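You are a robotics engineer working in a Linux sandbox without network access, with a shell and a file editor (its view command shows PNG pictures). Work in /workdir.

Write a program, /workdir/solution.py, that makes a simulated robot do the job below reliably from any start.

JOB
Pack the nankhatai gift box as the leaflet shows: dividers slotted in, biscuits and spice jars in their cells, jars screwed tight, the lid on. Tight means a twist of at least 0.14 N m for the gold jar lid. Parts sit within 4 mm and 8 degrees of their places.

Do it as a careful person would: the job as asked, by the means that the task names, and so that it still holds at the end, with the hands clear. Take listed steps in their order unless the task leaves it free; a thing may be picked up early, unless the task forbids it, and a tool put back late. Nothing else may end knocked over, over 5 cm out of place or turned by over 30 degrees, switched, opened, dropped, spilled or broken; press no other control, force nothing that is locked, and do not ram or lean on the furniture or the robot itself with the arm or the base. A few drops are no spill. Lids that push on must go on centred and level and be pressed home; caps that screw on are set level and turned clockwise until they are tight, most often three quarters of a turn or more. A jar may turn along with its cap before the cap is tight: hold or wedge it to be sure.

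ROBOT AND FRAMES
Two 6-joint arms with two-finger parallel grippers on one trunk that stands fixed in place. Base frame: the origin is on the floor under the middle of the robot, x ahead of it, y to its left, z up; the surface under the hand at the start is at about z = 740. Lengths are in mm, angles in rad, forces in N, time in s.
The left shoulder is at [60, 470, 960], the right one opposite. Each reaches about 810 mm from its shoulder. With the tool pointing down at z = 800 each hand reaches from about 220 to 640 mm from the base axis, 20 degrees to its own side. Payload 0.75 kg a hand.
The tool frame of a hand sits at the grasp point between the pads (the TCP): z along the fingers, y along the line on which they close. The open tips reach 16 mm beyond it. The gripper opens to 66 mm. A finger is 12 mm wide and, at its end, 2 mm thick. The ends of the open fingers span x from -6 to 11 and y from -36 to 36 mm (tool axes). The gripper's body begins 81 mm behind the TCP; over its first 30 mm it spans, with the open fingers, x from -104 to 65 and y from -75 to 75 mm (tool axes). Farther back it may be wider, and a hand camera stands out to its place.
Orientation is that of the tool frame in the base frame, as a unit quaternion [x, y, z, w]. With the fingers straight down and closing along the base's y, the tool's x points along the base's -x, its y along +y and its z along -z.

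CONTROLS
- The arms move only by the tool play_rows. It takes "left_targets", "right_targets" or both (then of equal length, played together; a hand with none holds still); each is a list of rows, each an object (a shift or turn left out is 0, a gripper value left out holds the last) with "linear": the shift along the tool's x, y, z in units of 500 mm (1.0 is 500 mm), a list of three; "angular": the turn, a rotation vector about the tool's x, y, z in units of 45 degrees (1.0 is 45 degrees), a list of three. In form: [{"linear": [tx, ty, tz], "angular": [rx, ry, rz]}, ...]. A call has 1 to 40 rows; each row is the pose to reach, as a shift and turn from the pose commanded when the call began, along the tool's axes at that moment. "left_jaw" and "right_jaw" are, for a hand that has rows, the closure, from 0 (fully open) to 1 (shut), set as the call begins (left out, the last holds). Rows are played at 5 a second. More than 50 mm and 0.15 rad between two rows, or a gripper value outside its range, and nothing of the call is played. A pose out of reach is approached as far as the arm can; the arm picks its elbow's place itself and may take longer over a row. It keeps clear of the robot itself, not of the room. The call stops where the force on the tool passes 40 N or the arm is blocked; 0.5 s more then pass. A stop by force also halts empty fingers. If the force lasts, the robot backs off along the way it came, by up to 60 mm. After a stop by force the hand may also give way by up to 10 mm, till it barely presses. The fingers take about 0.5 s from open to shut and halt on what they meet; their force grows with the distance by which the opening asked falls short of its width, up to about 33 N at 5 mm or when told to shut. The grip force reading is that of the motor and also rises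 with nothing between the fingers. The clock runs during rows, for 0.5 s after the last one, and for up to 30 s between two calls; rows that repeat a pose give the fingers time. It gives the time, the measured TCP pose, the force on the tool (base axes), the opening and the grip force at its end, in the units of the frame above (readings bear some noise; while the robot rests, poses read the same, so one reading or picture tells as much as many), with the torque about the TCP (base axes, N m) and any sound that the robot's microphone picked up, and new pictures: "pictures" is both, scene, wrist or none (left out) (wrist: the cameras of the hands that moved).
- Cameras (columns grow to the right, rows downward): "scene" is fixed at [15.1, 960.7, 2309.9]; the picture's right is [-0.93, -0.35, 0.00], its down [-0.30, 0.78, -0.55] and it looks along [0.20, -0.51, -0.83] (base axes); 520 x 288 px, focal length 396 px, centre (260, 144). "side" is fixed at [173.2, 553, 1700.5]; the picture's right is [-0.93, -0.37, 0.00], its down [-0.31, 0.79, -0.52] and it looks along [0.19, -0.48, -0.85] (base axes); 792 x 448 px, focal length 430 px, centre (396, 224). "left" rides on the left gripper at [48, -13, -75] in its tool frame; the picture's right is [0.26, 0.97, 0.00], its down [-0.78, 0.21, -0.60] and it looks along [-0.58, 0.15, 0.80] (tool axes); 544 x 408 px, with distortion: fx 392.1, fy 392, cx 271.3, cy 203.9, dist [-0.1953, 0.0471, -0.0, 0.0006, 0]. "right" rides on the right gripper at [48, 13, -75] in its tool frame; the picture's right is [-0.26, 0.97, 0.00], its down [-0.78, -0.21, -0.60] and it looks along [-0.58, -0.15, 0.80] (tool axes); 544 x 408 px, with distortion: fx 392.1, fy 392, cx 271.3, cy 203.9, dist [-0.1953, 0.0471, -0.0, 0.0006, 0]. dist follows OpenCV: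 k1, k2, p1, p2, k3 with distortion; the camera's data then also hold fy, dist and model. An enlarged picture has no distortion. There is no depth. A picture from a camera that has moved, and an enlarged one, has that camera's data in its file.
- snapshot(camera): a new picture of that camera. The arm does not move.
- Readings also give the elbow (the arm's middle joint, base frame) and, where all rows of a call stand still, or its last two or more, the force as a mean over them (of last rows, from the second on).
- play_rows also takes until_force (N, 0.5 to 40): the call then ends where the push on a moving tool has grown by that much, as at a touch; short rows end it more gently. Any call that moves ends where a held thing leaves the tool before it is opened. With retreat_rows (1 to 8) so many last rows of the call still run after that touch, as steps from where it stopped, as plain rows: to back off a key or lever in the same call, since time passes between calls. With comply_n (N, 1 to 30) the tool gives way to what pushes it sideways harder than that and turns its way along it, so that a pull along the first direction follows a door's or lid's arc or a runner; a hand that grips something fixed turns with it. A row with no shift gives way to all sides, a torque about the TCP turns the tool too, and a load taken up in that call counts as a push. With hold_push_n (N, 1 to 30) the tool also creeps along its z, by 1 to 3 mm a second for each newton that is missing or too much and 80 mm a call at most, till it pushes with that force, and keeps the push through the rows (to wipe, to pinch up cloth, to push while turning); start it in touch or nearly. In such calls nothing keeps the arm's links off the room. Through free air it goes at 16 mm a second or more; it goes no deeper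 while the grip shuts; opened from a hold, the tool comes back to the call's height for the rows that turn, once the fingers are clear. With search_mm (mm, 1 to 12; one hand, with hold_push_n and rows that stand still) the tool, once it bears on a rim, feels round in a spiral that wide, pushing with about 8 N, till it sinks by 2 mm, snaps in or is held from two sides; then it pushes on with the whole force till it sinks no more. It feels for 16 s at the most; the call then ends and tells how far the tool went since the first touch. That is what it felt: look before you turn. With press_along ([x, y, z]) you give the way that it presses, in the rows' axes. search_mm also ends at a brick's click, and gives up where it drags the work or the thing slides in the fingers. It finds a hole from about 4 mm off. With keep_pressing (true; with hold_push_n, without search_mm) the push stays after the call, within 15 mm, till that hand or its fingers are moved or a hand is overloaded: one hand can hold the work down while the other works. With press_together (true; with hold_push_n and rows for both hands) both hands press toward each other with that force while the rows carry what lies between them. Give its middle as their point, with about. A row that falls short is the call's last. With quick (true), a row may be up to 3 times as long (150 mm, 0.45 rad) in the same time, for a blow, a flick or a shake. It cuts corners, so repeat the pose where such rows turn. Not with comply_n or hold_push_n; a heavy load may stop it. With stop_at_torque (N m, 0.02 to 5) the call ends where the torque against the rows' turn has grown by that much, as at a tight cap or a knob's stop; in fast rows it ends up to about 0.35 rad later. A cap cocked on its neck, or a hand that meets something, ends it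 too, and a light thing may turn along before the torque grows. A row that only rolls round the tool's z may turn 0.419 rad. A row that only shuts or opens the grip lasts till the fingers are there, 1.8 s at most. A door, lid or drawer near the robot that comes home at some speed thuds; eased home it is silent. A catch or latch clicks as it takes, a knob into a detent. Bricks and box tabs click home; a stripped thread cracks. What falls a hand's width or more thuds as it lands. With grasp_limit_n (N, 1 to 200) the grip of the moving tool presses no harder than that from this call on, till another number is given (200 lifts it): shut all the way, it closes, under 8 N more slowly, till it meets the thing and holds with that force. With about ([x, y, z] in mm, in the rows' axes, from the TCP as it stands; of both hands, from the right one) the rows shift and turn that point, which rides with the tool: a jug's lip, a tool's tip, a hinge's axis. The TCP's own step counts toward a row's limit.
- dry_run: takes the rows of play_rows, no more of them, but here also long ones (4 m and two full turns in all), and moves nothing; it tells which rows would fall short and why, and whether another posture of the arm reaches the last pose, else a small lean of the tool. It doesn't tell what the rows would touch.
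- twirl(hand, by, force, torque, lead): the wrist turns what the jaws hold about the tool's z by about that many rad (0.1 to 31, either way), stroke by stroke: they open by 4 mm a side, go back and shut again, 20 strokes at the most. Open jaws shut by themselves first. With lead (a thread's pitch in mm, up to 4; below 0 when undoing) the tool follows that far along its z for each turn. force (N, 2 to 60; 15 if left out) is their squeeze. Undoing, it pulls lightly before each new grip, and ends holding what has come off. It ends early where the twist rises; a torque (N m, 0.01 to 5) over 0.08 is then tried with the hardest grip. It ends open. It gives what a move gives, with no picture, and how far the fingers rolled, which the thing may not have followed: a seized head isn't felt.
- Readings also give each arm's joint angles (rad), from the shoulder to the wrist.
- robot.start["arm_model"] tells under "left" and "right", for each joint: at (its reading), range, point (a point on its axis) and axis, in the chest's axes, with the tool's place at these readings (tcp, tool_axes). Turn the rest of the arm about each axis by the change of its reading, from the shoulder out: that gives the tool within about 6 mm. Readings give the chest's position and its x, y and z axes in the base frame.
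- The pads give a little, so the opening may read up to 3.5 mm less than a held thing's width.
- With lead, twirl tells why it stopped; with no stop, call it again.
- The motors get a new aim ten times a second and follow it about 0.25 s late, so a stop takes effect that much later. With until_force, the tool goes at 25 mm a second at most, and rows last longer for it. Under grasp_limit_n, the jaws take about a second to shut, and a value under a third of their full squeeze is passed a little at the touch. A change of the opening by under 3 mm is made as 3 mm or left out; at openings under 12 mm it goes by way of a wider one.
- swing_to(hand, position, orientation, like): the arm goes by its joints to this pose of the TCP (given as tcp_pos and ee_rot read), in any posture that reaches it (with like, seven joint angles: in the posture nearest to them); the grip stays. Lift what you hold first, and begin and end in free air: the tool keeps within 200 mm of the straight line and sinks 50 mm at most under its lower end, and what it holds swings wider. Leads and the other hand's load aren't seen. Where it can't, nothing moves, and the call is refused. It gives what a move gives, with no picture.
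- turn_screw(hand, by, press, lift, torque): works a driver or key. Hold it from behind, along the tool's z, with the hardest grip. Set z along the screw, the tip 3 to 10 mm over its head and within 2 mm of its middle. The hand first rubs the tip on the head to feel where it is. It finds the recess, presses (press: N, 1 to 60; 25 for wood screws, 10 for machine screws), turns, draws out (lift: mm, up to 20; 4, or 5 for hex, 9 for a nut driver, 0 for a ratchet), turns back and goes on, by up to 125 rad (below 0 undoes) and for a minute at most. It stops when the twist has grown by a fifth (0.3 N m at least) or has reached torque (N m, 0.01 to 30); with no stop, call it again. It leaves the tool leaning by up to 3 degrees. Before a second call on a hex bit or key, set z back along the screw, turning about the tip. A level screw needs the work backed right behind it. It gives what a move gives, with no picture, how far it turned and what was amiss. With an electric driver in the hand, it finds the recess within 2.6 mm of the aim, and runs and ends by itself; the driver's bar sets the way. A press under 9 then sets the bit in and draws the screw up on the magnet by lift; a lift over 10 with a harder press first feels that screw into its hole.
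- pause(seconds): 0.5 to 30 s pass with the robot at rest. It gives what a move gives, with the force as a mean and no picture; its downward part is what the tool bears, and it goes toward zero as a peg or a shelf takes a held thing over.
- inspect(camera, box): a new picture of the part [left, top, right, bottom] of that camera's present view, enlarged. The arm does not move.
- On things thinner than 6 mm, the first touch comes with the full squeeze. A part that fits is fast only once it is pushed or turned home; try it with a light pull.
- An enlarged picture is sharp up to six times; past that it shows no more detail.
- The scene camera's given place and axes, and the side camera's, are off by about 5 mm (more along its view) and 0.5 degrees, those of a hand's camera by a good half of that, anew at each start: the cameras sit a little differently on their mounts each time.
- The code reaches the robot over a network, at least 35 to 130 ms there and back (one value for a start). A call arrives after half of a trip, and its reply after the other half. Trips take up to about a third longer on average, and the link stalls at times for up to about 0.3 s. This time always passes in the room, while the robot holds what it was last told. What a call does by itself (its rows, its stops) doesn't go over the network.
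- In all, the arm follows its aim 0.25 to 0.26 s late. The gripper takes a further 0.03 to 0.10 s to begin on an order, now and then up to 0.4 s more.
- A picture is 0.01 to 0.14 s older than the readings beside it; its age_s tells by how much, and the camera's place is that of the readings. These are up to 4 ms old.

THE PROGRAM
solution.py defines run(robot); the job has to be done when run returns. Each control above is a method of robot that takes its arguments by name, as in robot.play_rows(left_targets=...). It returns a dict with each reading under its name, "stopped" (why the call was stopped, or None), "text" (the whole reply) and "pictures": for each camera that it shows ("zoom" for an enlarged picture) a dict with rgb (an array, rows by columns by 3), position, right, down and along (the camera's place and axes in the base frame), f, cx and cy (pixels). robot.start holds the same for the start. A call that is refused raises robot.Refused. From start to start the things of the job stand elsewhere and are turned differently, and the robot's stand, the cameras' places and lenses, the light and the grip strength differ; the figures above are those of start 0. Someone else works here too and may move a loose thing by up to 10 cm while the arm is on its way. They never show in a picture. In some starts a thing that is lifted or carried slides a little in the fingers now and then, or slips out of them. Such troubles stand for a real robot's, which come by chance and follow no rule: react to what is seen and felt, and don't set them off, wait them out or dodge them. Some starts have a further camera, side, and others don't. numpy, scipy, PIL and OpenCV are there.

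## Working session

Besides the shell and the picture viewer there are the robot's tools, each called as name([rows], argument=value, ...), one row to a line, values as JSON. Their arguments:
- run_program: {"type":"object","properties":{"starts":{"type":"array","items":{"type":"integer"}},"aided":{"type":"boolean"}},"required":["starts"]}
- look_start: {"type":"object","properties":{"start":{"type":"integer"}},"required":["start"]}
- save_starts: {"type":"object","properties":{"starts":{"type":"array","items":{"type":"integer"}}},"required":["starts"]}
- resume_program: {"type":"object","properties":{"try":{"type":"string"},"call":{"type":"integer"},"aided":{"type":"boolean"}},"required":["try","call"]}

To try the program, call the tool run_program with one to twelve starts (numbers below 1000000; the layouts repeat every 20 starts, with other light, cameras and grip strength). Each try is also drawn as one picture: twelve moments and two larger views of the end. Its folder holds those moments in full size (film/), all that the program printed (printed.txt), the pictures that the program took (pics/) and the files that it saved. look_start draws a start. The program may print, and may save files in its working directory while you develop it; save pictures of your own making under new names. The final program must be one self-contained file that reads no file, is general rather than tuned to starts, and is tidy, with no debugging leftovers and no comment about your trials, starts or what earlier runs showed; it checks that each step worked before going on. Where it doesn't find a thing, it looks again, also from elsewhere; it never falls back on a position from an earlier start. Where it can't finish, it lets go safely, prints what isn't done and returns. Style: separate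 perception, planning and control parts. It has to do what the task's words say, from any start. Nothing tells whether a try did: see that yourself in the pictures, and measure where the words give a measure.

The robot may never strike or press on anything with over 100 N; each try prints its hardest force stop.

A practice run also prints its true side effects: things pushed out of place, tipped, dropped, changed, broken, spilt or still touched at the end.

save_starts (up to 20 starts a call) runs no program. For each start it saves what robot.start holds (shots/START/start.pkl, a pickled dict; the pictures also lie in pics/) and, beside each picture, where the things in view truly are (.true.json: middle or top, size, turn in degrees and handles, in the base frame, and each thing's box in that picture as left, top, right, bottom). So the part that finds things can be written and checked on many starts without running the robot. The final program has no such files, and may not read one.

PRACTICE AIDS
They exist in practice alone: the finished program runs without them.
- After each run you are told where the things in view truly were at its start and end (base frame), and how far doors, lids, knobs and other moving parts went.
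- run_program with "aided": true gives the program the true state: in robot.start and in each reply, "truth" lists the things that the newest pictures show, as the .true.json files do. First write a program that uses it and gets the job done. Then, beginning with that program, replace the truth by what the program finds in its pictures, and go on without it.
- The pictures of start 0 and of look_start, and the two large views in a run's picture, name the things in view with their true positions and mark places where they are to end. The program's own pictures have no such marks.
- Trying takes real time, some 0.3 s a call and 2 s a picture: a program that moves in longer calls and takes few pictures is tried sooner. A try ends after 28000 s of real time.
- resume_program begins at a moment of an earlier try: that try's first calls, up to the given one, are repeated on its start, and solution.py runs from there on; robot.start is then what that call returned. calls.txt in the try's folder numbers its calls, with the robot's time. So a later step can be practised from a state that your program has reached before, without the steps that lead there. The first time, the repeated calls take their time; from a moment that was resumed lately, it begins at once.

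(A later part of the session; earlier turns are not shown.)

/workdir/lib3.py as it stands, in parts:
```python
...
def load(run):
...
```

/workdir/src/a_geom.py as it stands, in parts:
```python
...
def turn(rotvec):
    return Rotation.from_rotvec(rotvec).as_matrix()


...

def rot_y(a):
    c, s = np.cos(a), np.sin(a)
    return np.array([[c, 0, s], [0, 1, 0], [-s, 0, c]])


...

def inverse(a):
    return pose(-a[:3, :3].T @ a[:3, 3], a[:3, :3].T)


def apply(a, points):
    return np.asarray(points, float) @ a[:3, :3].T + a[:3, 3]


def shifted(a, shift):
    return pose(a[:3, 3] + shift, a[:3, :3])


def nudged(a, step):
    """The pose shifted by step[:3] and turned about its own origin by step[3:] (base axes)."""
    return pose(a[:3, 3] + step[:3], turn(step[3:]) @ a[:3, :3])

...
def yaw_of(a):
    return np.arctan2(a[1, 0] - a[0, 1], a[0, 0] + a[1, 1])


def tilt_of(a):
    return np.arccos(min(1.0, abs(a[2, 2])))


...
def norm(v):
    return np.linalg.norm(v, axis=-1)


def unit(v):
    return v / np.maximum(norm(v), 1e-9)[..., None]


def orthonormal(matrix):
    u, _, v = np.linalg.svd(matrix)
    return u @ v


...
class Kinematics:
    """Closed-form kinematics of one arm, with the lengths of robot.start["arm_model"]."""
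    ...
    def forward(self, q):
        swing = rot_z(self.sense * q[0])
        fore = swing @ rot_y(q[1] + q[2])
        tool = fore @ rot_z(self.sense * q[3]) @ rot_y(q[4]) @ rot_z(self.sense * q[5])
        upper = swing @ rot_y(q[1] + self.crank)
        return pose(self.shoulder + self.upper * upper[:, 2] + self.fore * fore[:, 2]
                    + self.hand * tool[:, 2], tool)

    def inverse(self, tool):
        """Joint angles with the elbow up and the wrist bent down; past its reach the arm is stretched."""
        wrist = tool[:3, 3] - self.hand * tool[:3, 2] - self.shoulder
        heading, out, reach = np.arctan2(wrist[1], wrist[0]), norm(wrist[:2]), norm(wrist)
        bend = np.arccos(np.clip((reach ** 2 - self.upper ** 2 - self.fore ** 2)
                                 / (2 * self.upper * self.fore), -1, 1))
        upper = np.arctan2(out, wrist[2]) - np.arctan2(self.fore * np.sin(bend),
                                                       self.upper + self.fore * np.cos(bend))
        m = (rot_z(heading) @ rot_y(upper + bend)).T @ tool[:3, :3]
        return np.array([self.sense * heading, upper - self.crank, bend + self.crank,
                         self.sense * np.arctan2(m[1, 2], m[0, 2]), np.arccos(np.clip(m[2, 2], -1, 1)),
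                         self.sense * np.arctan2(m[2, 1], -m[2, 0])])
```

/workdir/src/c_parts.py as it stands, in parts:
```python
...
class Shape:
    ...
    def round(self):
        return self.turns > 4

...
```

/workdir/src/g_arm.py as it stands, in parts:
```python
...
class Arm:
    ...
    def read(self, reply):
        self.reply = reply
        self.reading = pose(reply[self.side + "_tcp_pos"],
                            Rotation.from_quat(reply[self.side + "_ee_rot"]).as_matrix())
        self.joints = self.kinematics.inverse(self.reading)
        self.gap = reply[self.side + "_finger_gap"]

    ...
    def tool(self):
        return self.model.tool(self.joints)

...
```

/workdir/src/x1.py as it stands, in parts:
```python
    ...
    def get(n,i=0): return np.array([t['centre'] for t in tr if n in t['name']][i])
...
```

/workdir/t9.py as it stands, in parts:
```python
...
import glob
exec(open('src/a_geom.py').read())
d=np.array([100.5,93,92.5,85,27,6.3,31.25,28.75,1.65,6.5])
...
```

View /workdir/start0/pics/000_side.png

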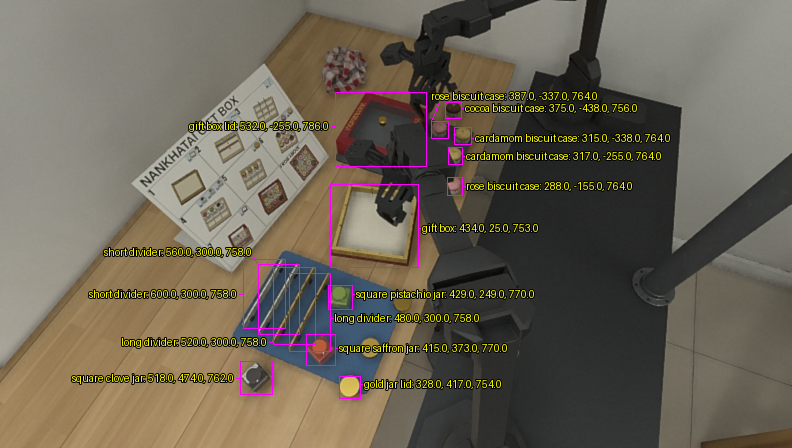

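```bash
cd /workdir; python3 -c "
import pickle,numpy as np
T=pickle.load(open('truth_all.pkl','rb'))
for t in T[0]: print({k:v for k,v in t.items() if 'box'!=k})
for l in sorted(T):
  print(l,len(T[l]),' '.join('%s(%d,%d,%d%s)'%(t['name'].replace('square ','').replace('gift ','')[:4],t['centre'][0],t['centre'][1],t['yaw'],' T%d'%t['tilt'] if 0<t.get('tilt',0)<85 else '') for t in T[l] if any(k in t['name'] for k in ('box','divider','square','gold jar','biscuit'))))
"; cat lib2.py; cat mont.py
```

```text
{'name': 'gift box', 'centre': [434.0, 25.0, 753.0], 'size': [212.0, 197.0, 27.0], 'yaw': -77.0, 'tilt': 0, 'foot_top_z': [740.0, 767.0]}
{'name': 'long divider', 'centre': [480.0, 300.0, 758.0], 'size': [192.0, 3.0, 21.0], 'yaw': -90.0, 'tilt': 0, 'foot_top_z': [748.0, 769.0]}
{'name': 'long divider', 'centre': [520.0, 300.0, 758.0], 'size': [192.0, 3.0, 21.0], 'yaw': -90.0, 'tilt': 0, 'foot_top_z': [748.0, 769.0]}
{'name': 'short divider', 'centre': [560.0, 300.0, 758.0], 'size': [177.0, 3.0, 21.0], 'yaw': -90.0, 'tilt': 180, 'foot_top_z': [748.0, 769.0]}
{'name': 'short divider', 'centre': [600.0, 300.0, 758.0], 'size': [177.0, 3.0, 21.0], 'yaw': -90.0, 'tilt': 180, 'foot_top_z': [748.0, 769.0]}
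{'name': 'square saffron jar', 'centre': [415.0, 373.0, 770.0], 'size': [46.0, 46.0, 44.0], 'yaw': -23.0, 'tilt': 0, 'foot_top_z': [748.0, 792.0]}
{'name': 'square pistachio jar', 'centre': [429.0, 249.0, 770.0], 'size': [46.0, 46.0, 44.0], 'yaw': -77.0, 'tilt': 0, 'foot_top_z': [748.0, 792.0]}
{'name': 'square clove jar', 'centre': [518.0, 474.0, 762.0], 'size': [46.0, 46.0, 44.0], 'yaw': 68.0, 'tilt': 0, 'foot_top_z': [740.0, 784.0]}
{'name': 'cardamom biscuit case', 'centre': [315.0, -338.0, 764.0], 'size': [49.0, 49.0, 33.0], 'yaw': 177.0, 'tilt': 0, 'foot_top_z': [748.0, 781.0]}
{'name': 'rose biscuit case', 'centre': [288.0, -155.0, 764.0], 'size': [49.0, 49.0, 33.0], 'yaw': -90.0, 'tilt': 0, 'foot_top_z': [748.0, 781.0]}
{'name': 'cocoa biscuit case', 'centre': [375.0, -438.0, 756.0], 'size': [49.0, 49.0, 33.0], 'yaw': -171.0, 'tilt': 0, 'foot_top_z': [740.0, 773.0]}
{'name': 'cocoa biscuit case', 'centre': [360.0, -158.0, 764.0], 'size': [49.0, 49.0, 33.0], 'yaw': 47.0, 'tilt': 0, 'foot_top_z': [748.0, 781.0]}
{'name': 'rose biscuit case', 'centre': [387.0, -337.0, 764.0], 'size': [49.0, 49.0, 33.0], 'yaw': -90.0, 'tilt': 0, 'foot_top_z': [748.0, 781.0]}
{'name': 'cardamom biscuit case', 'centre': [317.0, -255.0, 764.0], 'size': [49.0, 49.0, 33.0], 'yaw': -90.0, 'tilt': 0, 'foot_top_z': [748.0, 781.0]}
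{'name': 'gift box lid', 'centre': [532.0, -255.0, 786.0], 'size': [211.0, 196.0, 76.0], 'yaw': -90.0, 'tilt': 0, 'foot_top_z': [748.0, 824.0]}
{'name': 'gold jar lid', 'centre': [328.0, 417.0, 754.0], 'size': [42.0, 42.0, 12.0], 'yaw': -39.0, 'tilt': 0, 'foot_top_z': [748.0, 760.0]}
0 16 box(434,25,-77) long(480,300,-90) long(520,300,-90) shor(560,300,-90) shor(600,300,-90) saff(415,373,-23) pist(429,249,-77) clov(518,474,68) card(315,-338,177) rose(288,-155,-90) coco(375,-438,-171) coco(360,-158,47) rose(387,-337,-90) card(317,-255,-90) box (532,-255,-90) gold(328,417,-39)
1 16 box(498,-83,-93) long(490,185,-94) long(530,182,-94) shor(570,180,-94) shor(610,177,-94) saff(443,233,-1) pist(371,91,80) clov(333,306,-135) card(335,-536,-153) rose(300,-246,-34) coco(317,-437,-90) coco(387,-273,-90) rose(494,-531,-166) card(317,-355,-90) box (532,-355,-90) gold(558,393,-176)
2 16 box(524,40,177) long(480,300,-90) long(520,300,-90) shor(560,300,-90) shor(600,300,-90) saff(310,452,-90) pist(433,212,151) clov(413,289,18) card(388,-284,73) rose(277,-144,40 T18) coco(342,-363,77) coco(387,-173,-90) rose(445,-425,7) card(295,-272,-123) box (532,-255,-90) gold(485,453,-129)
3 16 box(513,-26,83) long(480,250,-90) long(520,250,-90) shor(560,250,-90) shor(600,250,-90) saff(419,258,-73) pist(410,170,-90) clov(458,409,-81) card(305,-487,104) rose(282,-222,-97 T18) coco(326,-391,-88) coco(392,-225,-88) rose(391,-341,96) card(324,-309,-88) box (542,-359,-86) gold(359,401,180)
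4 16 box(554,-53,-89) long(582,232,-89) long(622,233,-89) shor(662,234,-89) shor(702,235,-89) saff(458,238,120) pist(514,150,-89) clov(398,401,-41) card(487,-305,-90) rose(378,-190,125 T19) coco(426,-474,139) coco(487,-223,-90) rose(487,-387,-90) card(405,-327,114) box (632,-305,-90) gold(622,449,-18)
5 16 box(494,73,-164) long(490,344,-91) long(530,343,-91) shor(570,342,-91) shor(610,341,-91) saff(420,346,-91) pist(445,268,-99) clov(331,353,99) card(387,-205,-90) rose(317,-123,-90) coco(348,-299,-177) coco(387,-123,-90) rose(295,-374,-165) card(317,-205,-90) box (532,-205,-90) gold(299,504,-98)
6 16 box(494,45,-94) long(480,300,-90) long(520,300,-90) shor(560,300,-90) shor(600,300,-90) saff(324,454,10) pist(433,207,14) clov(401,445,-41 T10) card(296,-253,-1) rose(307,-135,37) coco(303,-372,-45) coco(387,-173,-90) rose(387,-337,-90) card(457,-415,-94) box (532,-255,-90) gold(330,380,90)
7 16 box(467,108,-97) long(480,400,-90) long(520,400,-90) shor(560,400,-90) shor(600,400,-90) saff(332,574,-2) pist(401,265,2 T15) clov(435,541,172 T11) card(315,-157,178) rose(306,-71,-55) coco(322,-247,-87) coco(385,-80,-87) rose(392,-244,-87) card(488,-340,-173) box (533,-155,-87) gold(513,551,103)
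8 16 box(433,73,-159) long(480,350,-90) long(520,350,-90) shor(560,350,-90) shor(600,350,-90) saff(396,354,147) pist(410,270,-90) clov(316,346,108) card(387,-205,-90) rose(317,-123,-90) coco(294,-298,-25) coco(387,-123,-90) rose(445,-373,40) card(317,-205,-90) box (532,-205,-90) gold(385,499,-70)
9 16 box(495,24,-88) long(480,300,-90) long(520,300,-90) shor(560,300,-90) shor(600,300,-90) saff(394,353,165) pist(400,185,169) clov(435,446,-164 T11) card(401,-239,-92) rose(334,-155,-92) coco(401,-324,-93) coco(404,-157,-92) rose(426,-434,-33) card(331,-237,-92) box (546,-244,-92) gold(298,364,140)
10 16 box(486,-90,-81) long(480,200,-90) long(520,200,-90) shor(560,200,-90) shor(600,200,-90) saff(431,272,34) pist(421,85,-80) clov(450,353,-4) card(334,-339,1) rose(317,-273,-90) coco(485,-511,77) coco(387,-273,-90) rose(387,-437,-90) card(356,-523,87) box (532,-355,-90) gold(344,298,-97)
11 16 box(452,110,-11) long(480,400,-90) long(520,400,-90) shor(560,400,-90) shor(600,400,-90) saff(449,578,173) pist(391,298,118) clov(410,480,-90) card(307,-234,168) rose(291,-70,125) coco(318,-311,131) coco(387,-73,-90) rose(496,-339,-41) card(317,-155,-90) box (545,-127,178) gold(330,480,90)
12 16 box(466,42,-86) long(480,300,-90) long(520,300,-90) shor(560,300,-90) shor(600,300,-90) saff(367,318,-8) pist(418,238,-96) clov(435,398,-96) card(387,-255,-90) rose(317,-173,-90) coco(385,-349,-120) coco(431,-136,-128) rose(317,-439,-71) card(317,-255,-90) box (554,-335,-76 T3) gold(311,450,91)
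13 16 box(465,86,-90) long(480,350,-90) long(520,350,-90) shor(560,350,-90) shor(600,350,-90) saff(428,346,-72) pist(292,331,178) clov(410,430,-90) card(385,-183,-94) rose(321,-97,-94) coco(301,-278,15) coco(391,-101,-94) rose(382,-373,16) card(294,-181,1) box (530,-193,-94) gold(299,407,-78)
14 16 box(454,-60,-178) long(476,240,-91) long(516,239,-91) shor(556,238,-91) shor(596,237,-91) saff(296,401,34) pist(421,144,137) clov(457,402,85) card(467,-456,-6) rose(306,-230,-40) coco(385,-419,-100) coco(393,-247,-97) rose(310,-482,-149) card(317,-305,-90) box (532,-305,-90) gold(382,343,20)
15 16 box(597,98,-90) long(530,350,-90) long(570,350,-90) shor(610,350,-90) shor(650,350,-90) saff(361,507,129) pist(463,294,-11) clov(483,369,-75) card(442,-196,-94) rose(378,-109,-94) coco(356,-309,-74) coco(448,-115,-94) rose(520,-361,115) card(372,-191,-94) box (586,-207,-94) gold(485,473,-167 T22)
16 16 box(533,95,6) long(530,350,-90) long(570,350,-90) shor(610,350,-90) shor(650,350,-90) saff(385,505,34) pist(326,418,-91 T16) clov(460,430,-90) card(349,-325,-159) rose(331,-129,95 T21) coco(502,-368,107) coco(437,-123,-90) rose(437,-287,-90) card(367,-205,-90) box (582,-205,-90) gold(544,499,60)
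17 16 box(454,-64,14) long(530,200,-90) long(570,200,-90) shor(610,200,-90) shor(650,200,-90) saff(469,248,-79) pist(460,120,-90) clov(547,353,-83) card(444,-338,-92) rose(376,-254,-92) coco(423,-529,108) coco(446,-256,-92) rose(402,-428,132) card(374,-336,-92) box (589,-343,-92) gold(473,405,-56)
18 16 box(595,75,-90) long(580,350,-90) long(620,350,-90) shor(660,350,-90) shor(700,350,-90) saff(617,500,111 T6) pist(500,218,-97 T16) clov(533,382,-91) card(507,-384,-106) rose(379,-139,-175 T20) coco(420,-380,113) coco(487,-123,-90) rose(638,-316,122) card(404,-284,4) box (643,-149,-91 T3) gold(401,374,72)
19 16 box(477,35,-94) long(480,300,-90) long(520,300,-90) shor(560,300,-90) shor(600,300,-90) saff(403,379,81) pist(424,197,44) clov(316,438,176 T13) card(386,-239,-89) rose(315,-158,-89) coco(441,-404,106) coco(385,-157,-89) rose(347,-373,112 T19) card(313,-260,-59) box (531,-236,-89) gold(399,454,-109)
import pickle,cv2,numpy as np
src=''.join(open(f'/workdir/src/{n}.py').read() for n in ('a_geom','b_vision','c_parts','e_calib'))
exec(src)
from mont import mont
np.set_printoptions(precision=2,suppress=True,linewidth=200)
def pic(v):
    p=Picture(dict(rgb=v[1],f=v[3][0],fy=v[3][1],cx=v[4][0]+.5,cy=v[4][1]+.5,dist=v[5]),v[2]); p.tool=v[6]; p.gap=v[7]; return p
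def ray(p,px):
    px=np.asarray(px,float).reshape(-1,1,2)
    K=np.array([[p.focal[0],0,p.centre[0]],[0,p.focal[1],p.centre[1]],[0,0,1]])
    u=cv2.undistortPointsIter(px,K,p.dist,None,None,(3,50,1e-9))[:,0]
    return np.c_[u,np.ones(len(u))]@p.camera[:3,:3].T
def onplane(p,px,P0,n):
    r=ray(p,px); e=p.camera[:3,3]; return e+r*(((P0-e)@n)/(r@n))[:,None]
def rectify(p,T,xr,yr,k,gain=1.0,grid=10):
    """view of plane z=0 of pose T"""
    xs=np.arange(xr[0],xr[1],1/k)+.5/k; ys=np.arange(yr[0],yr[1],1/k)+.5/k
    X,Y=np.meshgrid(xs,ys); P=apply(T,np.stack([X,Y,0*X],-1))
    px=p.project(P).astype(np.float32)
    im=cv2.remap(p.rgb,px,None,cv2.INTER_CUBIC)
    im=np.clip(255*(np.clip(im,0,255)/255)**(1/gain),0,255).astype(np.uint8)[:,:,::-1].copy()
    ov=im.copy()
    for x in range(int(np.ceil(xr[0]/grid))*grid,int(xr[1])+1,grid):
        u=int((x-xr[0])*k); cv2.line(ov,(u,0),(u,im.shape[0]),(0,255,255),1); cv2.putText(im,str(x),(u+2,12),0,.4,(0,255,255),1)
    for y in range(int(np.ceil(yr[0]/grid))*grid,int(yr[1])+1,grid):
        u=int((y-yr[0])*k); cv2.line(ov,(0,u),(im.shape[1],u),(0,255,255),1); cv2.putText(im,str(y),(2,u-2),0,.4,(0,255,255),1)
    return cv2.addWeighted(im,.75,ov,.25,0)
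def draw(p,outline,P,k=1,im=None,col=(0,255,255),reach=2,blocks=()):
    if im is None: im=cv2.resize(np.clip(p.rgb*min(3,200/np.percentile(p.rgb,98)),0,255)[:,:,::-1].astype(np.uint8),None,fx=k,fy=k,interpolation=cv2.INTER_CUBIC)
    pts,al,ac,st=outline(apply(inverse(P),p.camera[:3,3])).arrays(P)
    px=p.project(pts); ok=p.shows(px)
    for b in blocks: ok&=~b.cuts(p.camera[:3,3],pts)
    for q in px[ok]: cv2.circle(im,tuple(((q+.5)*k*16-8).astype(int)),14,col,-1,cv2.LINE_AA,4)
    return im
def fingers(p):
    for s in (-1,1): p.hide(apply(p.tool,finger_corners(p.gap,s)))
    return p
def log(run):
    f=open(run+'/log.pkl','rb'); out=[]
    while 1:
        try: out.append(pickle.load(f))
        except Exception: return out
def shot(p):
    p=dict(p); p['rgb']=cv2.imdecode(np.frombuffer(p['rgb'],np.uint8),1); return p
def fmt(d): return np.r_[d[:3],d[3:]/DEG]
def reading(r,side): return pose(r[side+'_tcp_pos'],Rotation.from_quat(r[side+'_ee_rot']).as_matrix())
import sys,cv2,numpy as np
def mont(files,out,cols,scale=1.0):
    ims=[cv2.imread(f) if isinstance(f,str) else f for f in files]
    ims=[cv2.resize(i,None,fx=scale,fy=scale,interpolation=cv2.INTER_AREA if scale<1 else cv2.INTER_CUBIC) for i in ims]
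    h=max(i.shape[0] for i in ims); w=max(i.shape[1] for i in ims)
    rows=(len(ims)+cols-1)//cols
    M=np.zeros((rows*h,cols*w,3),np.uint8)
    for k,i in enumerate(ims):
        r,c=divmod(k,cols); M[r*h:r*h+i.shape[0],c*w:c*w+i.shape[1]]=i
        if isinstance(files[k],str): cv2.putText(M,'/'.join(files[k].split('/')[-3:]).replace('/pics','').replace('.png',''),(c*w+3,r*h+14),0,0.45,(0,255,255),1)
    cv2.imwrite(out,M)
if __name__=='__main__':
    mont(sys.argv[4:],sys.argv[1],int(sys.argv[2]),float(sys.argv[3]))
```

```bash
cd /workdir; for r in 013 014 015 016 017 018 019 020 021; do echo $r $(ls runs/${r}_start0 | tr '\n' ' ') $(ls runs/${r}_start0/pics | wc -l); done; grep -h "gripped" runs/0{15,16,17}_start0/printed.txt | cut -c1-200 | head -12; tail -22 runs/021_start0/printed.txt | cut -c1-220; ls runs/021_start0/pics | grep png | tr '\n' ' '
```

```text
013 calls.txt ck_div.pkl film film.png log.pkl pics printed.txt solution.py views.pkl 82
014 calls.txt ck_cap0.pkl ck_caps.pkl film film.png log.pkl pics printed.txt solution.py views.pkl 38
015 calls.txt film film.png log.pkl printed.txt solution.py 0
016 calls.txt film film.png log.pkl pics printed.txt solution.py views.pkl 14
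017 calls.txt ck_cap0.pkl film film.png log.pkl pics printed.txt solution.py views.pkl 50
018 calls.txt film film.png log.pkl pics printed.txt solution.py views.pkl 16
019 calls.txt film film.png log.pkl pics printed.txt solution.py views.pkl 2
020 calls.txt film film.png log.pkl pics printed.txt solution.py views.pkl 12
021 calls.txt ck_bis.pkl ck_lid.pkl film film.png log.pkl pics printed.txt solution.py views.pkl 90
gripped t 329.6 err [-2.12  0.14 -1.74  0.36  0.3   0.17] F [0.0, -0.6, 1.1] M [-0.03, 0.1, 0.01] gap 41.6 9.5 None []
gripped t 406.9 err [ 0.86  2.7  -1.29  0.31  0.06  0.47] F [-0.6, 0.0, 2.7] M [0.01, 0.14, 0.04] gap 40.5 19.3 None []
gripped t 482.9 err [ 1.11 -1.18 -0.08 -0.15  0.23  0.44] F [-0.3, -0.6, 5.2] M [-0.08, -0.14, 0.01] gap 40.3 32.6 None []
[ 1.03  1.01  0.72 -0.12  0.99  0.19]
over t 716.9 err [ 5.9  -2.13  1.15  0.29 -0.22 -0.35] F [0.8, 1.7, 2.6] M [-0.13, 0.14, 0.0] gap 47.7 5.7 None []
down 30 t 719.2 err [-0.26  0.85 -0.74 -0.25 -0.09 -0.17] F [0.0, 2.3, 2.0] M [-0.11, 0.11, 0.0] gap 47.7 5.1 None []
down 15 t 720.7 err [-0.87  0.27  0.82  0.11  0.19 -0.13] F [0.4, 1.5, 2.9] M [-0.18, 0.07, -0.01] gap 47.7 5.7 None []
down 5 t 722.1 err [ 0.98  0.33  4.44  0.45  0.09 -0.33] F [-6.6, -9.7, 4.2] M [-0.01, 0.15, -0.03] gap 47.7 5.0 None []
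 box [ 0.14  0.16  0.01  0.03 -0.05  0.07] 272 373
[checkpoint bis after call 272]
lid [-1.62  1.16  0.47 -0.02 -0.06 -0.1 ] 147 155
at t 748.5 err [ 1.05 -0.17  1.59 -0.04 -0.57 -0.27] F [10.1, 4.8, -2.7] M [0.01, 0.14, -0.01] gap 44.5 0.0 None []
gripped t 749.5 err [-0.06 -0.25  1.79 -0.23 -0.26 -0.37] F [-0.1, -0.8, 0.7] M [0.1, -0.14, -0.04] gap 22.7 32.9 None []
lifted t 751.1 err [-2.78 -0.35 -2.75 -0.58  0.37 -0.31] F [2.4, 1.2, -7.2] M [0.11, -0.15, 0.0] gap 22.7 32.5 None []
[ 1.03  1.    0.53 -0.03  1.61  0.55]
over t 755.8 err [ 4.09 -2.45 -0.34  0.04  0.02 -0.57] F [11.9, 18.2, -1.5] M [-0.2, 0.03, -0.02] gap 22.7 32.4 None []
in hand [ 0.29 -0.71  0.04 -0.62 -0.84 -0.08] 31 40
observer [-0.41  0.38  0.98  0.07 -0.39 -0.01] 214 267
[checkpoint lid after call 288]
down 40 t 758.1 err [-1.18  0.28 -1.98 -0.15  0.27 -0.1 ] F [2.9, 4.0, 0.6] M [-0.19, 0.05, -0.01] gap 22.7 32.8 None []
down 27 t 759.5 err [-0.51 -0.37 -1.7  -0.1   0.05  0.19] F [4.6, 8.0, -0.6] M [-0.11, 0.18, 0.0] gap 22.7 33.1 None []
   observer [-0.38 -0.88 -2.37 -0.16 -0.13  0.12] 216 261
down 18 t 760.9 err [ 0.51  0.89  3.69  0.34 -0.32  0.16] F [-0.2, 1.0, -0.8] M [-0.14, 0.14, -0.02] gap 22.7 32.9 None []
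down 10 t 762.3 err [ 1.41  1.26  5.38  0.62 -0.5   0.12] F [-0.7, -0.7, 2.3] M [-0.16, 0.11, -0.03] gap 22.5 32.9 None []
   observer [ 2.19  0.86  4.39  0.05 -0.38  0.02] 192 258
370_zoom.png 373_zoom.png 375_left.png 377_left.png 378_left.png 379_zoom.png 381_left.png 382_left.png 383_zoom.png 388_zoom.png 391_right.png 395_right.png 398_right.png 401_right.png 410_right.png 411_zoom.png 415_zoom.png 421_right.png 424_right.png 427_right.png 430_right.png 439_right.png 440_zoom.png 445_zoom.png 450_right.png 453_right.png 462_right.png 463_zoom.png 468_zoom.png 473_right.png 476_right.png 479_right.png 482_right.png 492_right.png 493_zoom.png 497_zoom.png 501_zoom.png 504_right.png 507_right.png 517_right.png 520_right.png 521_zoom.png 524_zoom.png 527_zoom.png 531_zoom.png ls: cannot access 'runs/015_start0/pics': No such file or directory
```

```bash
cd /workdir; P=runs/021_start0/pics; python3 mont.py v/m1.png 3 0.9 $P/507_right.png $P/520_right.png $P/521_zoom.png $P/410_right.png $P/492_right.png $P/504_right.png; grep -h "gripped" runs/013_start0/printed.txt | cut -c1-200 | head -7; ls v | head -40
```

```text
gripped t 113.4 err [-0.07  0.95 -1.1  -0.04 -0.06  0.14] F [1.3, -0.3, 4.0] M [0.03, 0.2, -0.02] gap 1.7 32.7 None []
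gripped t 145.4 err [-0.09 -0.06 -0.64 -0.36  0.26  0.43] F [3.1, -0.4, 5.9] M [0.15, 0.23, -0.04] gap 1.7 32.8 None []
gripped t 177.5 err [-0.92 -0.88 -1.92 -0.19  0.27  0.07] F [2.2, -0.8, 5.2] M [0.42, 0.2, -0.04] gap 1.7 33.1 None []
gripped t 209.5 err [ 0.16  0.88 -0.24  0.04  0.17  0.1 ] F [-1.0, 0.2, 5.8] M [0.14, 0.21, 0.0] gap 1.7 33.4 None []
gripped t 239.7 err [-0.94  1.34 -1.32  0.28 -0.14  0.47] F [1.7, 0.6, 4.0] M [-0.14, 0.13, 0.03] gap 45.1 19.3 None []
gripped t 265.4 err [ 0.27  1.16 -1.11  0.06  0.06 -0.11] F [-1.8, 2.2, 6.3] M [0.14, -0.28, -0.04] gap 45.1 19.2 None []
gripped t 292.7 err [-0.79  0.38 -0.76 -0.02  0.37  0.36] F [1.2, 0.2, 5.1] M [0.15, 0.26, -0.01] gap 45.1 18.7 None []
a.png
b.png
m1.png
m2.png
m3.png
view0.png
view1.png
view10.png
view11.png
view12.png
view13.png
view14.png
view15.png
view16.png
view17.png
view18.png
view19.png
view2.png
view20.png
view21.png
view22.png
view23.png
view24.png
view25.png
view26.png
view27.png
view28.png
view29.png
view3.png
view30.png
view4.png
view5.png
view6.png
view7.png
view8.png
view9.png
```

View /workdir/v/m1.png

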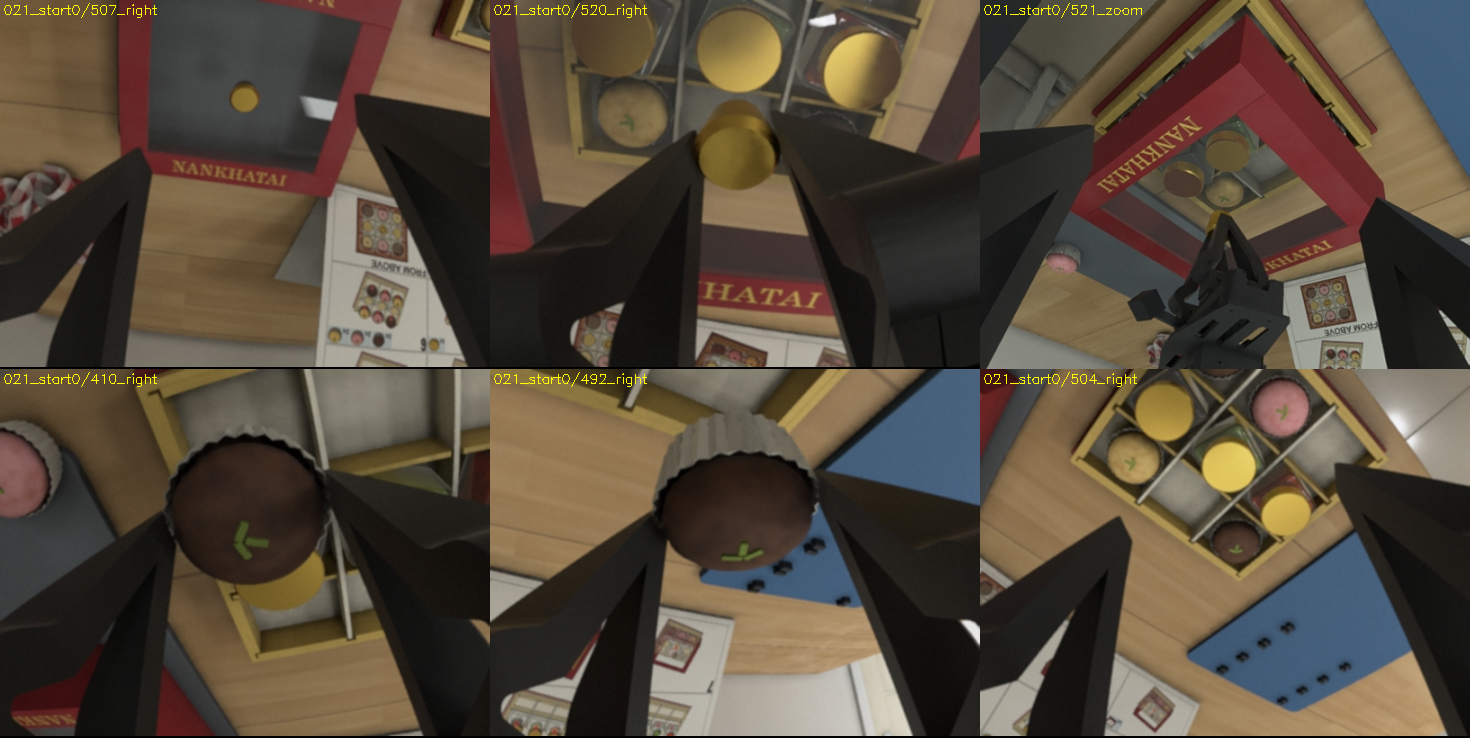

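```bash
cd /workdir/src; mkdir -p old; cp *.py old/; python3 - <<'EOF'
import re
s=open('a_geom.py').read()
a=s.index('def rot_y(a):'); b=s.index('def inverse(a):')
s=s[:a]+'''def about(axis):
    """The function that gives the rotations about this axis for one angle or many."""
    cross = np.cross(np.eye(3), axis)
    square = cross @ cross

    def rotation(angle):
        angle = np.asarray(angle, float)[..., None, None]
        return np.eye(3) + np.sin(angle) * cross + (1 - np.cos(angle)) * square
    return rotation


rot_x, rot_y, rot_z = map(about, np.eye(3))


def pose(position=(0, 0, 0), rotation=np.eye(3)):
    out = np.zeros(np.broadcast_shapes(np.shape(position)[:-1], rotation.shape[:-2]) + (4, 4))
    out[..., :3, :3], out[..., :3, 3], out[..., 3, 3] = rotation, position, 1
    return out


def flat_pose(x, y, z, yaw=0.0):
    return pose(np.stack(np.broadcast_arrays(x, y, z), -1), rot_z(yaw))


'''+s[b:]
s=s.replace('''def apply(a, points):
    return np.asarray(points, float) @ a[:3, :3].T + a[:3, 3]


def shifted(a, shift):
    return pose(a[:3, 3] + shift, a[:3, :3])
''','''def apply(a, points):
    return np.asarray(points, float) @ a[:3, :3].T + a[:3, 3]


def apply_each(poses, points):
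    return points @ np.swapaxes(poses[..., :3, :3], -1, -2) + poses[..., None, :3, 3]


def shifted(a, shift):
    return pose(a[..., :3, 3] + shift, a[..., :3, :3])
''')
s=s.replace('''    return np.arctan2(a[1, 0] - a[0, 1], a[0, 0] + a[1, 1])''','''    return np.arctan2(a[..., 1, 0] - a[..., 0, 1], a[..., 0, 0] + a[..., 1, 1])''')
s=s.replace('''    return np.arccos(min(1.0, abs(a[2, 2])))''','''    return np.arccos(np.minimum(1.0, abs(a[..., 2, 2])))''')
s=s.replace('''def orthonormal(matrix):''','''def grid(*axes):
    """Every combination of these values, one in each row."""
    return np.stack(np.meshgrid(*axes, indexing="ij"), -1).reshape(-1, len(axes)).astype(float)


def aligning(a, b):
    """The least rotation that takes the direction a to the direction b."""
    axis = np.cross(a, b)
    return turn(unit(axis) * np.arctan2(norm(axis), a @ b))


def orthonormal(matrix):''')
a=s.index('    def inverse(self, tool):')
s=s[:a]+'''    def inverse(self, tool, least_bend=0.0):
        """Joint angles with the elbow up and the wrist bent down; past its reach the arm falls short."""
        wrist = tool[..., :3, 3] - self.hand * tool[..., :3, 2] - self.shoulder
        heading = np.arctan2(wrist[..., 1], wrist[..., 0])
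        bend = np.arccos(np.clip((norm(wrist) ** 2 - self.upper ** 2 - self.fore ** 2)
                                 / (2 * self.upper * self.fore), -1, np.cos(least_bend)))
        upper = (np.arctan2(norm(wrist[..., :2]), wrist[..., 2])
                 - np.arctan2(self.fore * np.sin(bend), self.upper + self.fore * np.cos(bend)))
        m = rot_y(-upper - bend) @ rot_z(-heading) @ tool[..., :3, :3]
        return np.stack([self.sense * heading, upper - self.crank, bend + self.crank,
                         self.sense * np.arctan2(m[..., 1, 2], m[..., 0, 2]),
                         np.arccos(np.clip(m[..., 2, 2], -1, 1)),
                         self.sense * np.arctan2(m[..., 2, 1], -m[..., 2, 0])], -1)
'''
open('a_geom.py','w').write(s)
EOF
cd ..; python3 - <<'EOF'
exec(open('/workdir/src/a_geom.py').read())
import pickle
st=pickle.load(open('/workdir/shots/0/start.pkl','rb'))
for side in ('left','right'):
    k=Kinematics(st,side); print(k.crank,k.upper,k.fore,k.hand,k.sense,k.shoulder)
    q=np.array([[.3,.5,1.2,.2,1.3,-2],[.1,.7,.8,-.2,1.1,2.5]]); T=np.array([k.forward(x) for x in q]); print(k.inverse(T).round(4), k.inverse(T[0]).round(4))
print(st.keys()); print(st['pictures']['left'].keys())
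EOF
cat src/x4.py src/x6.py | cut -c1-260 | head -50
```

```text
0.19598845271995424 305.83436693739975 299.98643302656205 199.72375922758908 -1.0 [ 60.2 470.1 960. ]
[[ 0.3  0.5  1.2  0.2  1.3 -2. ]
 [ 0.1  0.7  0.8 -0.2  1.1  2.5]] [ 0.3  0.5  1.2  0.2  1.3 -2. ]
0.19593960576087582 305.84520594575287 300.0149996250187 199.7264879779344 1.0 [  60.2 -469.9  960. ]
[[ 0.3  0.5  1.2  0.2  1.3 -2. ]
 [ 0.1  0.7  0.8 -0.2  1.1  2.5]] [ 0.3  0.5  1.2  0.2  1.3 -2. ]
dict_keys(['stopped', 'text', 't', 'left_tcp_pos', 'left_ee_rot', 'left_ft_force', 'left_torque', 'left_finger_gap', 'left_grip_force', 'left_joint angles', 'left_elbow', 'right_tcp_pos', 'right_ee_rot', 'right_ft_force', 'right_torque', 'right_finger_gap', 'right_grip_force', 'right_joint angles', 'right_elbow', 'chest position', 'chest axes', 'pictures', 'arm_model'])
dict_keys(['position', 'right', 'down', 'along', 'f', 'cx', 'cy', 'fy', 'dist', 'model', 'age_s', 'rgb'])
def run(robot):
    robot=Log(robot); L=Arm(robot,'left'); K=L.kinematics
    rng=np.random.default_rng(1); out=[]
    def step(dq,hold=1,n=1):
        o=inverse(K.forward(L.command)); rows=[]
        for k in range(1,n+1):
            row=o@K.forward(L.command+dq*k/n); rows.append({"linear": (row[:3, 3] / 500).tolist(), "angular": (rotvec(row) / (np.pi / 4)).tolist()})
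        L.command=L.command+dq; q0=L.joints.copy()
        L.read(robot.play_rows(left_targets=rows+rows[-1:]*hold))
        print('cmd',(dq*1000).round(1),'got',((L.joints-q0)*1000).round(1),'play',((L.command-L.joints-L.lag(L.joints,0))*1000).round(1), L.reply['left_ft_force'])
    for P,yaw in (((380,40,830),-50),((420,330,830),40)):
        T=pose(P,rot_z(yaw*DEG)@TOOL_DOWN); L.swing(T); 
        L.read(robot.swing_to(hand='left',position=list(map(float,P)),orientation=Rotation.from_matrix(T[:3,:3]).as_quat().tolist())); L.command=K.inverse(T)
        print('pose',P,L.joints,'F',((L.lag(L.joints,1)-L.lag(L.joints,0))*1000))
        s=np.array([1,1,1,1,-1,1.])
        for sg in (1,-1):
            step(sg*s*np.array([10,45,20,10,15,10])/1000,n=3)
            for d,h in ((2,1),(2,1),(2,1),(2,3),(5,1),(5,1),(5,0),(5,3),(1,1),(1,1),(0,1),(0,5)): step(sg*s*d/1000,h)
        for k in range(6): step((-1)**k*s*np.array([10,45,20,10,15,10])/1000,n=(3,3,1,1,8,8)[k])
E6=np.eye(6)[5]
def run(robot):
    robot=Log(robot); A,cal,T0,box=load_state(robot,'/workdir/runs/017_start0/ck_cap0.pkl'); L,R=A['left'],A['right']
    rep('start',L); U=L.tool; base=L.command.copy()
    for F in (2,4,6):
        L.play([base+L.bend(-F*EZ)],hold=3); rep('press %d'%F,L,U); print('   ',(L.command-L.joints-L.lag(L.joints,0))*1000)
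    for stroke in range(3):
        c=L.command.copy(); n=int((c[5]+2.95)/.1)
        L.play([c-E6*.1*k for k in range(1,n+1,1)][:40],stop_at_torque=.12,hold=0); rep('roll',L,U); print(L.joints)
        if not L.reply['stopped']:
            c=L.command.copy(); n=int((c[5]+2.95)/.1)
            L.play([c-E6*.1*k for k in range(1,n+1,1)],stop_at_torque=.12,hold=0); rep('roll',L,U); print(L.joints)
        if L.reply['stopped']:
            print(L.reply['text'][-400:])
            c=L.joints+L.lag(L.joints,0)+L.bend(-6*EZ)
            for k in range(0,14):
                L.play([c-E6*.04*k],hold=2); rep('step %.2f'%L.joints[5],L,U)
                if L.reply['left_torque'][2]>.33: break
            break
        here=L.joints.copy(); L.drag=np.zeros(6); L.play([here+L.lag(here,0)],hold=2); rep('eased',L,U)
        L.grip(54); rep('open',L,U)
        L.play([L.command+E6*3.5]); rep('wound',L,U); here[5]=L.joints[5]; V=L.model.tool(here); fine(L,V); rep('fine',L,V)
        L.grip(0,30); rep('gripped',L,V); L.play([L.command+L.bend(-6*EZ)],hold=2); rep('press',L,V)
    here=L.joints.copy(); here[5]+=18*DEG; L.drag=np.zeros(6); L.play([L.joints+L.lag(here,0)],hold=1); rep('eased',L,U); L.play([here+L.lag(here,E6)],hold=2); rep('back',L,U); print(L.joints,here)
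    L.grip(54); L.move(shifted(L.tool,[0,0,90])); go(L,pose([330,300,900],TOOL_DOWN)); z,box=seebox(R,box)
```

```bash
cd /workdir; for r in 018 019 020; do echo == $r; grep -v "^[0-4]\.[0-9] lag" runs/${r}_start0/printed.txt | cut -c1-130 | head -24; done
```

```text
== 018
 box [-0.5   0.19 -0.27  0.05 -0.04 -0.81] 279 367
cap [-1.85  3.52  6.31 -0.01 -0.04 -0.  ] 46 48
at t 563.5 err [-0.41  1.61 -2.23  0.33  0.31 -0.19] F [-3.8, 5.2, 1.8] M [0.03, -0.05, -0.05] gap 54.0 0.0 None []
gripped t 564.7 err [-0.22  1.09 -2.33  0.26  0.21  0.07] F [-3.3, 3.6, 2.0] M [0.08, 0.13, 0.01] gap 40.7 18.6 None []
turn 0.2 z -0.0 t 565.9 err [ 0.72 -0.05  0.17 -0.12 -0.05  0.57] F [3.2, -3.6, 3.5] M [0.25, 0.17, -0.01] gap 40.7 19.7 None []
turn 0.4 z -0.1 t 567.1 err [ 1.25  0.31  0.11  0.02 -0.29  0.69] F [2.7, -1.1, 2.3] M [0.04, 0.14, 0.04] gap 40.7 18.9 None []
turn 0.6 z -0.3 t 568.5 err [ 1.71  0.56 -0.14 -0.18 -0.    0.64] F [2.5, -2.3, 2.0] M [0.21, 0.06, 0.01] gap 40.7 19.1 None []
turn 0.8 z -0.3 t 569.7 err [ 1.82  0.95 -0.13 -0.08 -0.04  0.62] F [4.7, -4.1, -2.8] M [-0.03, -0.05, 0.11] gap 40.7 19.6 None []
turn 1.0 z 0.1 t 570.9 err [ 2.14  1.35  0.29 -0.02 -0.09  1.17] F [3.4, -4.7, -3.8] M [-0.16, 0.01, 0.19] gap 40.7 19.4 None []
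turn 1.2 z 0.0 t 572.1 err [1.25 1.37 0.18 0.08 0.02 1.59] F [1.8, -0.7, -3.2] M [-0.17, -0.26, 0.22] gap 40.7 19.7 None []
turn 1.4 z -0.3 t 573.4 err [ 1.32  0.85 -0.13 -0.12 -0.07  2.1 ] F [0.9, -1.5, 1.2] M [-0.05, 0.13, 0.25] gap 40.7 19.6 None []
turn 1.6 z -0.3 t 574.6 err [ 0.83  0.93 -0.11 -0.08 -0.16  1.76] F [-4.7, 5.4, 1.0] M [-0.22, -0.22, 0.22] gap 40.7 19.4 None []
 box [-0.5   0.37 -0.34 -0.03  0.03 -0.17] 15 367
cap [ 9.39  0.2   1.46  0.01  0.04 -0.  ] 10 48
at t 598.9 err [ 3.85 -4.82  9.56 -1.36 -0.96  0.28] F [-2.3, 4.5, 31.4] M [-0.37, 0.46, -0.01] gap 53.5 0.1 None []
gripped t 601.6 err [ -9.14   1.06 -16.81   1.58   0.78  -0.87] F [3.9, -7.1, 15.7] M [0.25, 0.18, -0.02] gap 0.0 9.6 None []
turn 0.2 z 0.1 t 602.8 err [ -9.27   1.02 -14.19   1.39   1.23  -0.89] F [-0.6, -2.2, 8.6] M [-0.18, -0.18, 0.02] gap 0.0 10.0 Non
turn 0.4 z 0.2 t 604.0 err [ -9.46   0.99 -14.15   1.5    1.02  -1.05] F [-1.1, -1.3, 8.8] M [-0.17, -0.05, 0.03] gap 0.0 9.4 None
turn 0.6 z 0.2 t 605.3 err [ -9.44   1.08 -14.14   1.59   0.97  -1.11] F [4.0, -7.9, 10.4] M [0.25, 0.12, -0.01] gap 0.0 9.4 None 
turn 0.8 z -3.8 t 606.5 err [ -7.     6.73 -18.1    2.15   1.26  -0.31] F [1.6, -3.4, 5.2] M [0.16, 0.18, 0.0] gap 0.0 9.0 None []
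turn 1.0 z -4.1 t 607.7 err [ -6.52   7.14 -18.42   2.06   1.37  -0.48] F [1.4, -2.5, 3.9] M [0.18, 0.13, -0.03] gap 0.0 9.3 None 
turn 1.2 z -4.7 t 608.9 err [ -6.12   7.35 -19.03   2.03   1.41  -0.26] F [-1.6, 1.7, 4.1] M [-0.06, 0.02, 0.07] gap 0.0 9.1 None 
turn 1.4 z -4.8 t 610.1 err [ -6.12   7.65 -19.13   2.04   1.38  -0.12] F [0.3, 0.4, 3.3] M [-0.06, 0.0, 0.03] gap 0.0 9.4 None []
turn 1.6 z -5.3 t 611.4 err [ -6.41   7.35 -19.62   2.17   1.41  -0.37] F [-3.0, 3.3, 2.2] M [-0.21, -0.15, 0.1] gap 0.0 9.4 None 
== 019
start t 342.7 err None F [-2.4, 4.5, 7.2] M [0.25, 0.14, -0.08] gap 41.4 10.0 None []
press 2 t 344.6 err [-0.31  0.56 -4.17  0.18 -0.11 -0.12] F [1.6, -2.6, 10.0] M [0.01, -0.02, -0.02] gap 41.4 9.9 None []
    [ 2.01 25.78  7.16  4.94  0.94 -3.34]
press 4 t 346.1 err [-0.31  0.66 -4.37  0.18 -0.11 -0.13] F [-0.3, 0.8, 16.6] M [-0.28, -0.32, -0.01] gap 41.4 10.0 None []
    [ 2.14 37.77 12.95  3.32  1.69 -3.16]
press 6 t 347.5 err [-0.31  0.76 -4.57  0.18 -0.11 -0.13] F [0.2, 2.5, 20.9] M [-0.14, -0.19, -0.03] gap 41.4 10.3 None []
    [ 2.27 49.77 18.77  1.56  2.49 -2.98]
roll t 349.6 err [  0.28   1.17  -4.17   0.12  -0.21 -17.19] F [-2.4, 2.9, 1.1] M [-0.1, -0.11, 0.04] gap 41.4 9.4 stopped in row 
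[0.88 0.67 1.47 0.06 1.   2.63]

right_grip_force: 0.0
right_joint angles: [1.122, -0.154, 0.0, 1.859, -0.061, 1.077, 0.058]
right_elbow: [66.0, -458.0, 1266.0]
left joints allow a turn about the tool's z of: [5.585, -0.349]
chest position: [0.2, 0.1, 960.0]
chest axes: [[1.0, 0.0, 0.0], [0.0, 1.0, 0.0], [0.0, 0.0, 1.0]]
stopped in row 4 (left hand): the torque grew by the amount asked; the commanded pose is now the measured one
step 2.63 t 350.8 err [  0.39   1.28  -4.37   0.18  -0.12 -17.11] F [0.4, -2.6, 9.6] M [-0.12, -0.07, -0.02] gap 41.4 10.2 None []
step 2.61 t 352.2 err [  0.2    1.46  -4.35   0.23  -0.26 -18.5 ] F [0.4, -0.6, 10.4] M [-0.12, -0.1, 0.1] gap 41.4 9.1 None []
step 2.57 t 353.9 err [  0.01   1.68  -4.46   0.32  -0.14 -20.37] F [1.7, -4.4, 11.5] M [0.23, 0.05, 0.19] gap 41.4 9.4 None []
step 2.52 t 355.2 err [  0.11   1.67  -4.35   0.3   -0.19 -23.45] F [2.2, -4.7, 10.9] M [0.15, 0.15, 0.06] gap 41.4 10.3 None []
step 2.49 t 356.4 err [  0.1    1.56  -4.35   0.27  -0.26 -25.32] F [-2.2, 1.2, 7.9] M [-0.17, -0.06, 0.14] gap 41.4 9.8 None []
step 2.44 t 357.6 err [  0.11   1.77  -4.25   0.3   -0.22 -27.83] F [-4.2, 4.6, 7.7] M [-0.22, -0.15, 0.14] gap 41.4 9.8 None []
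step 2.40 t 358.9 err [  0.19   1.48  -4.27   0.17  -0.21 -30.02] F [3.5, -4.1, 10.6] M [0.21, 0.17, 0.08] gap 41.4 10.2 None []
== 020
 box [-0.51  0.18 -0.26  0.04 -0.03 -0.81] 278 367
cap [-0.52 -1.14  0.32 -0.07 -0.1   0.  ] 44 48
at t 563.4 err [-0.64 -0.25  0.02 -0.05  0.22 -0.37] F [-4.2, 6.0, 1.6] M [0.0, -0.09, -0.01] gap 54.0 0.0 None []
gripped t 565.0 err [-0.12  0.09 -0.1   0.14  0.49 -0.03] F [-6.5, 9.9, 1.9] M [-0.23, -0.19, 0.02] gap 40.5 33.0 None []
pressed t 566.2 err [ 0.28  0.29 -0.6   0.15  0.5  -0.19] F [1.7, -2.8, 11.5] M [0.22, 0.13, -0.02] gap 40.5 32.4 None []
 box [-0.03  1.1  -0.22  0.03 -0.04 -0.54] 280 367
cap [-0.45 -1.44  0.27 -0.08 -0.08  0.  ] 36 48
at t 609.9 err [ 0.68  0.09  0.39 -0.06 -0.26 -0.1 ] F [10.1, -15.4, -2.7] M [0.1, 0.13, 0.04] gap 53.8 0.0 None []
gripped t 611.6 err [ 0.38  0.28  0.9  -0.06 -0.26 -0.16] F [4.9, -7.8, -0.3] M [-0.1, 0.0, -0.03] gap 40.5 33.2 None []
pressed t 612.9 err [-0.01  0.76  0.14  0.05 -0.48 -0.28] F [8.0, -12.5, 7.1] M [0.14, 0.22, 0.03] gap 40.5 32.5 None []
 box [ 10.     3.73   0.75   0.06  -0.03 -10.21] 31 378
```

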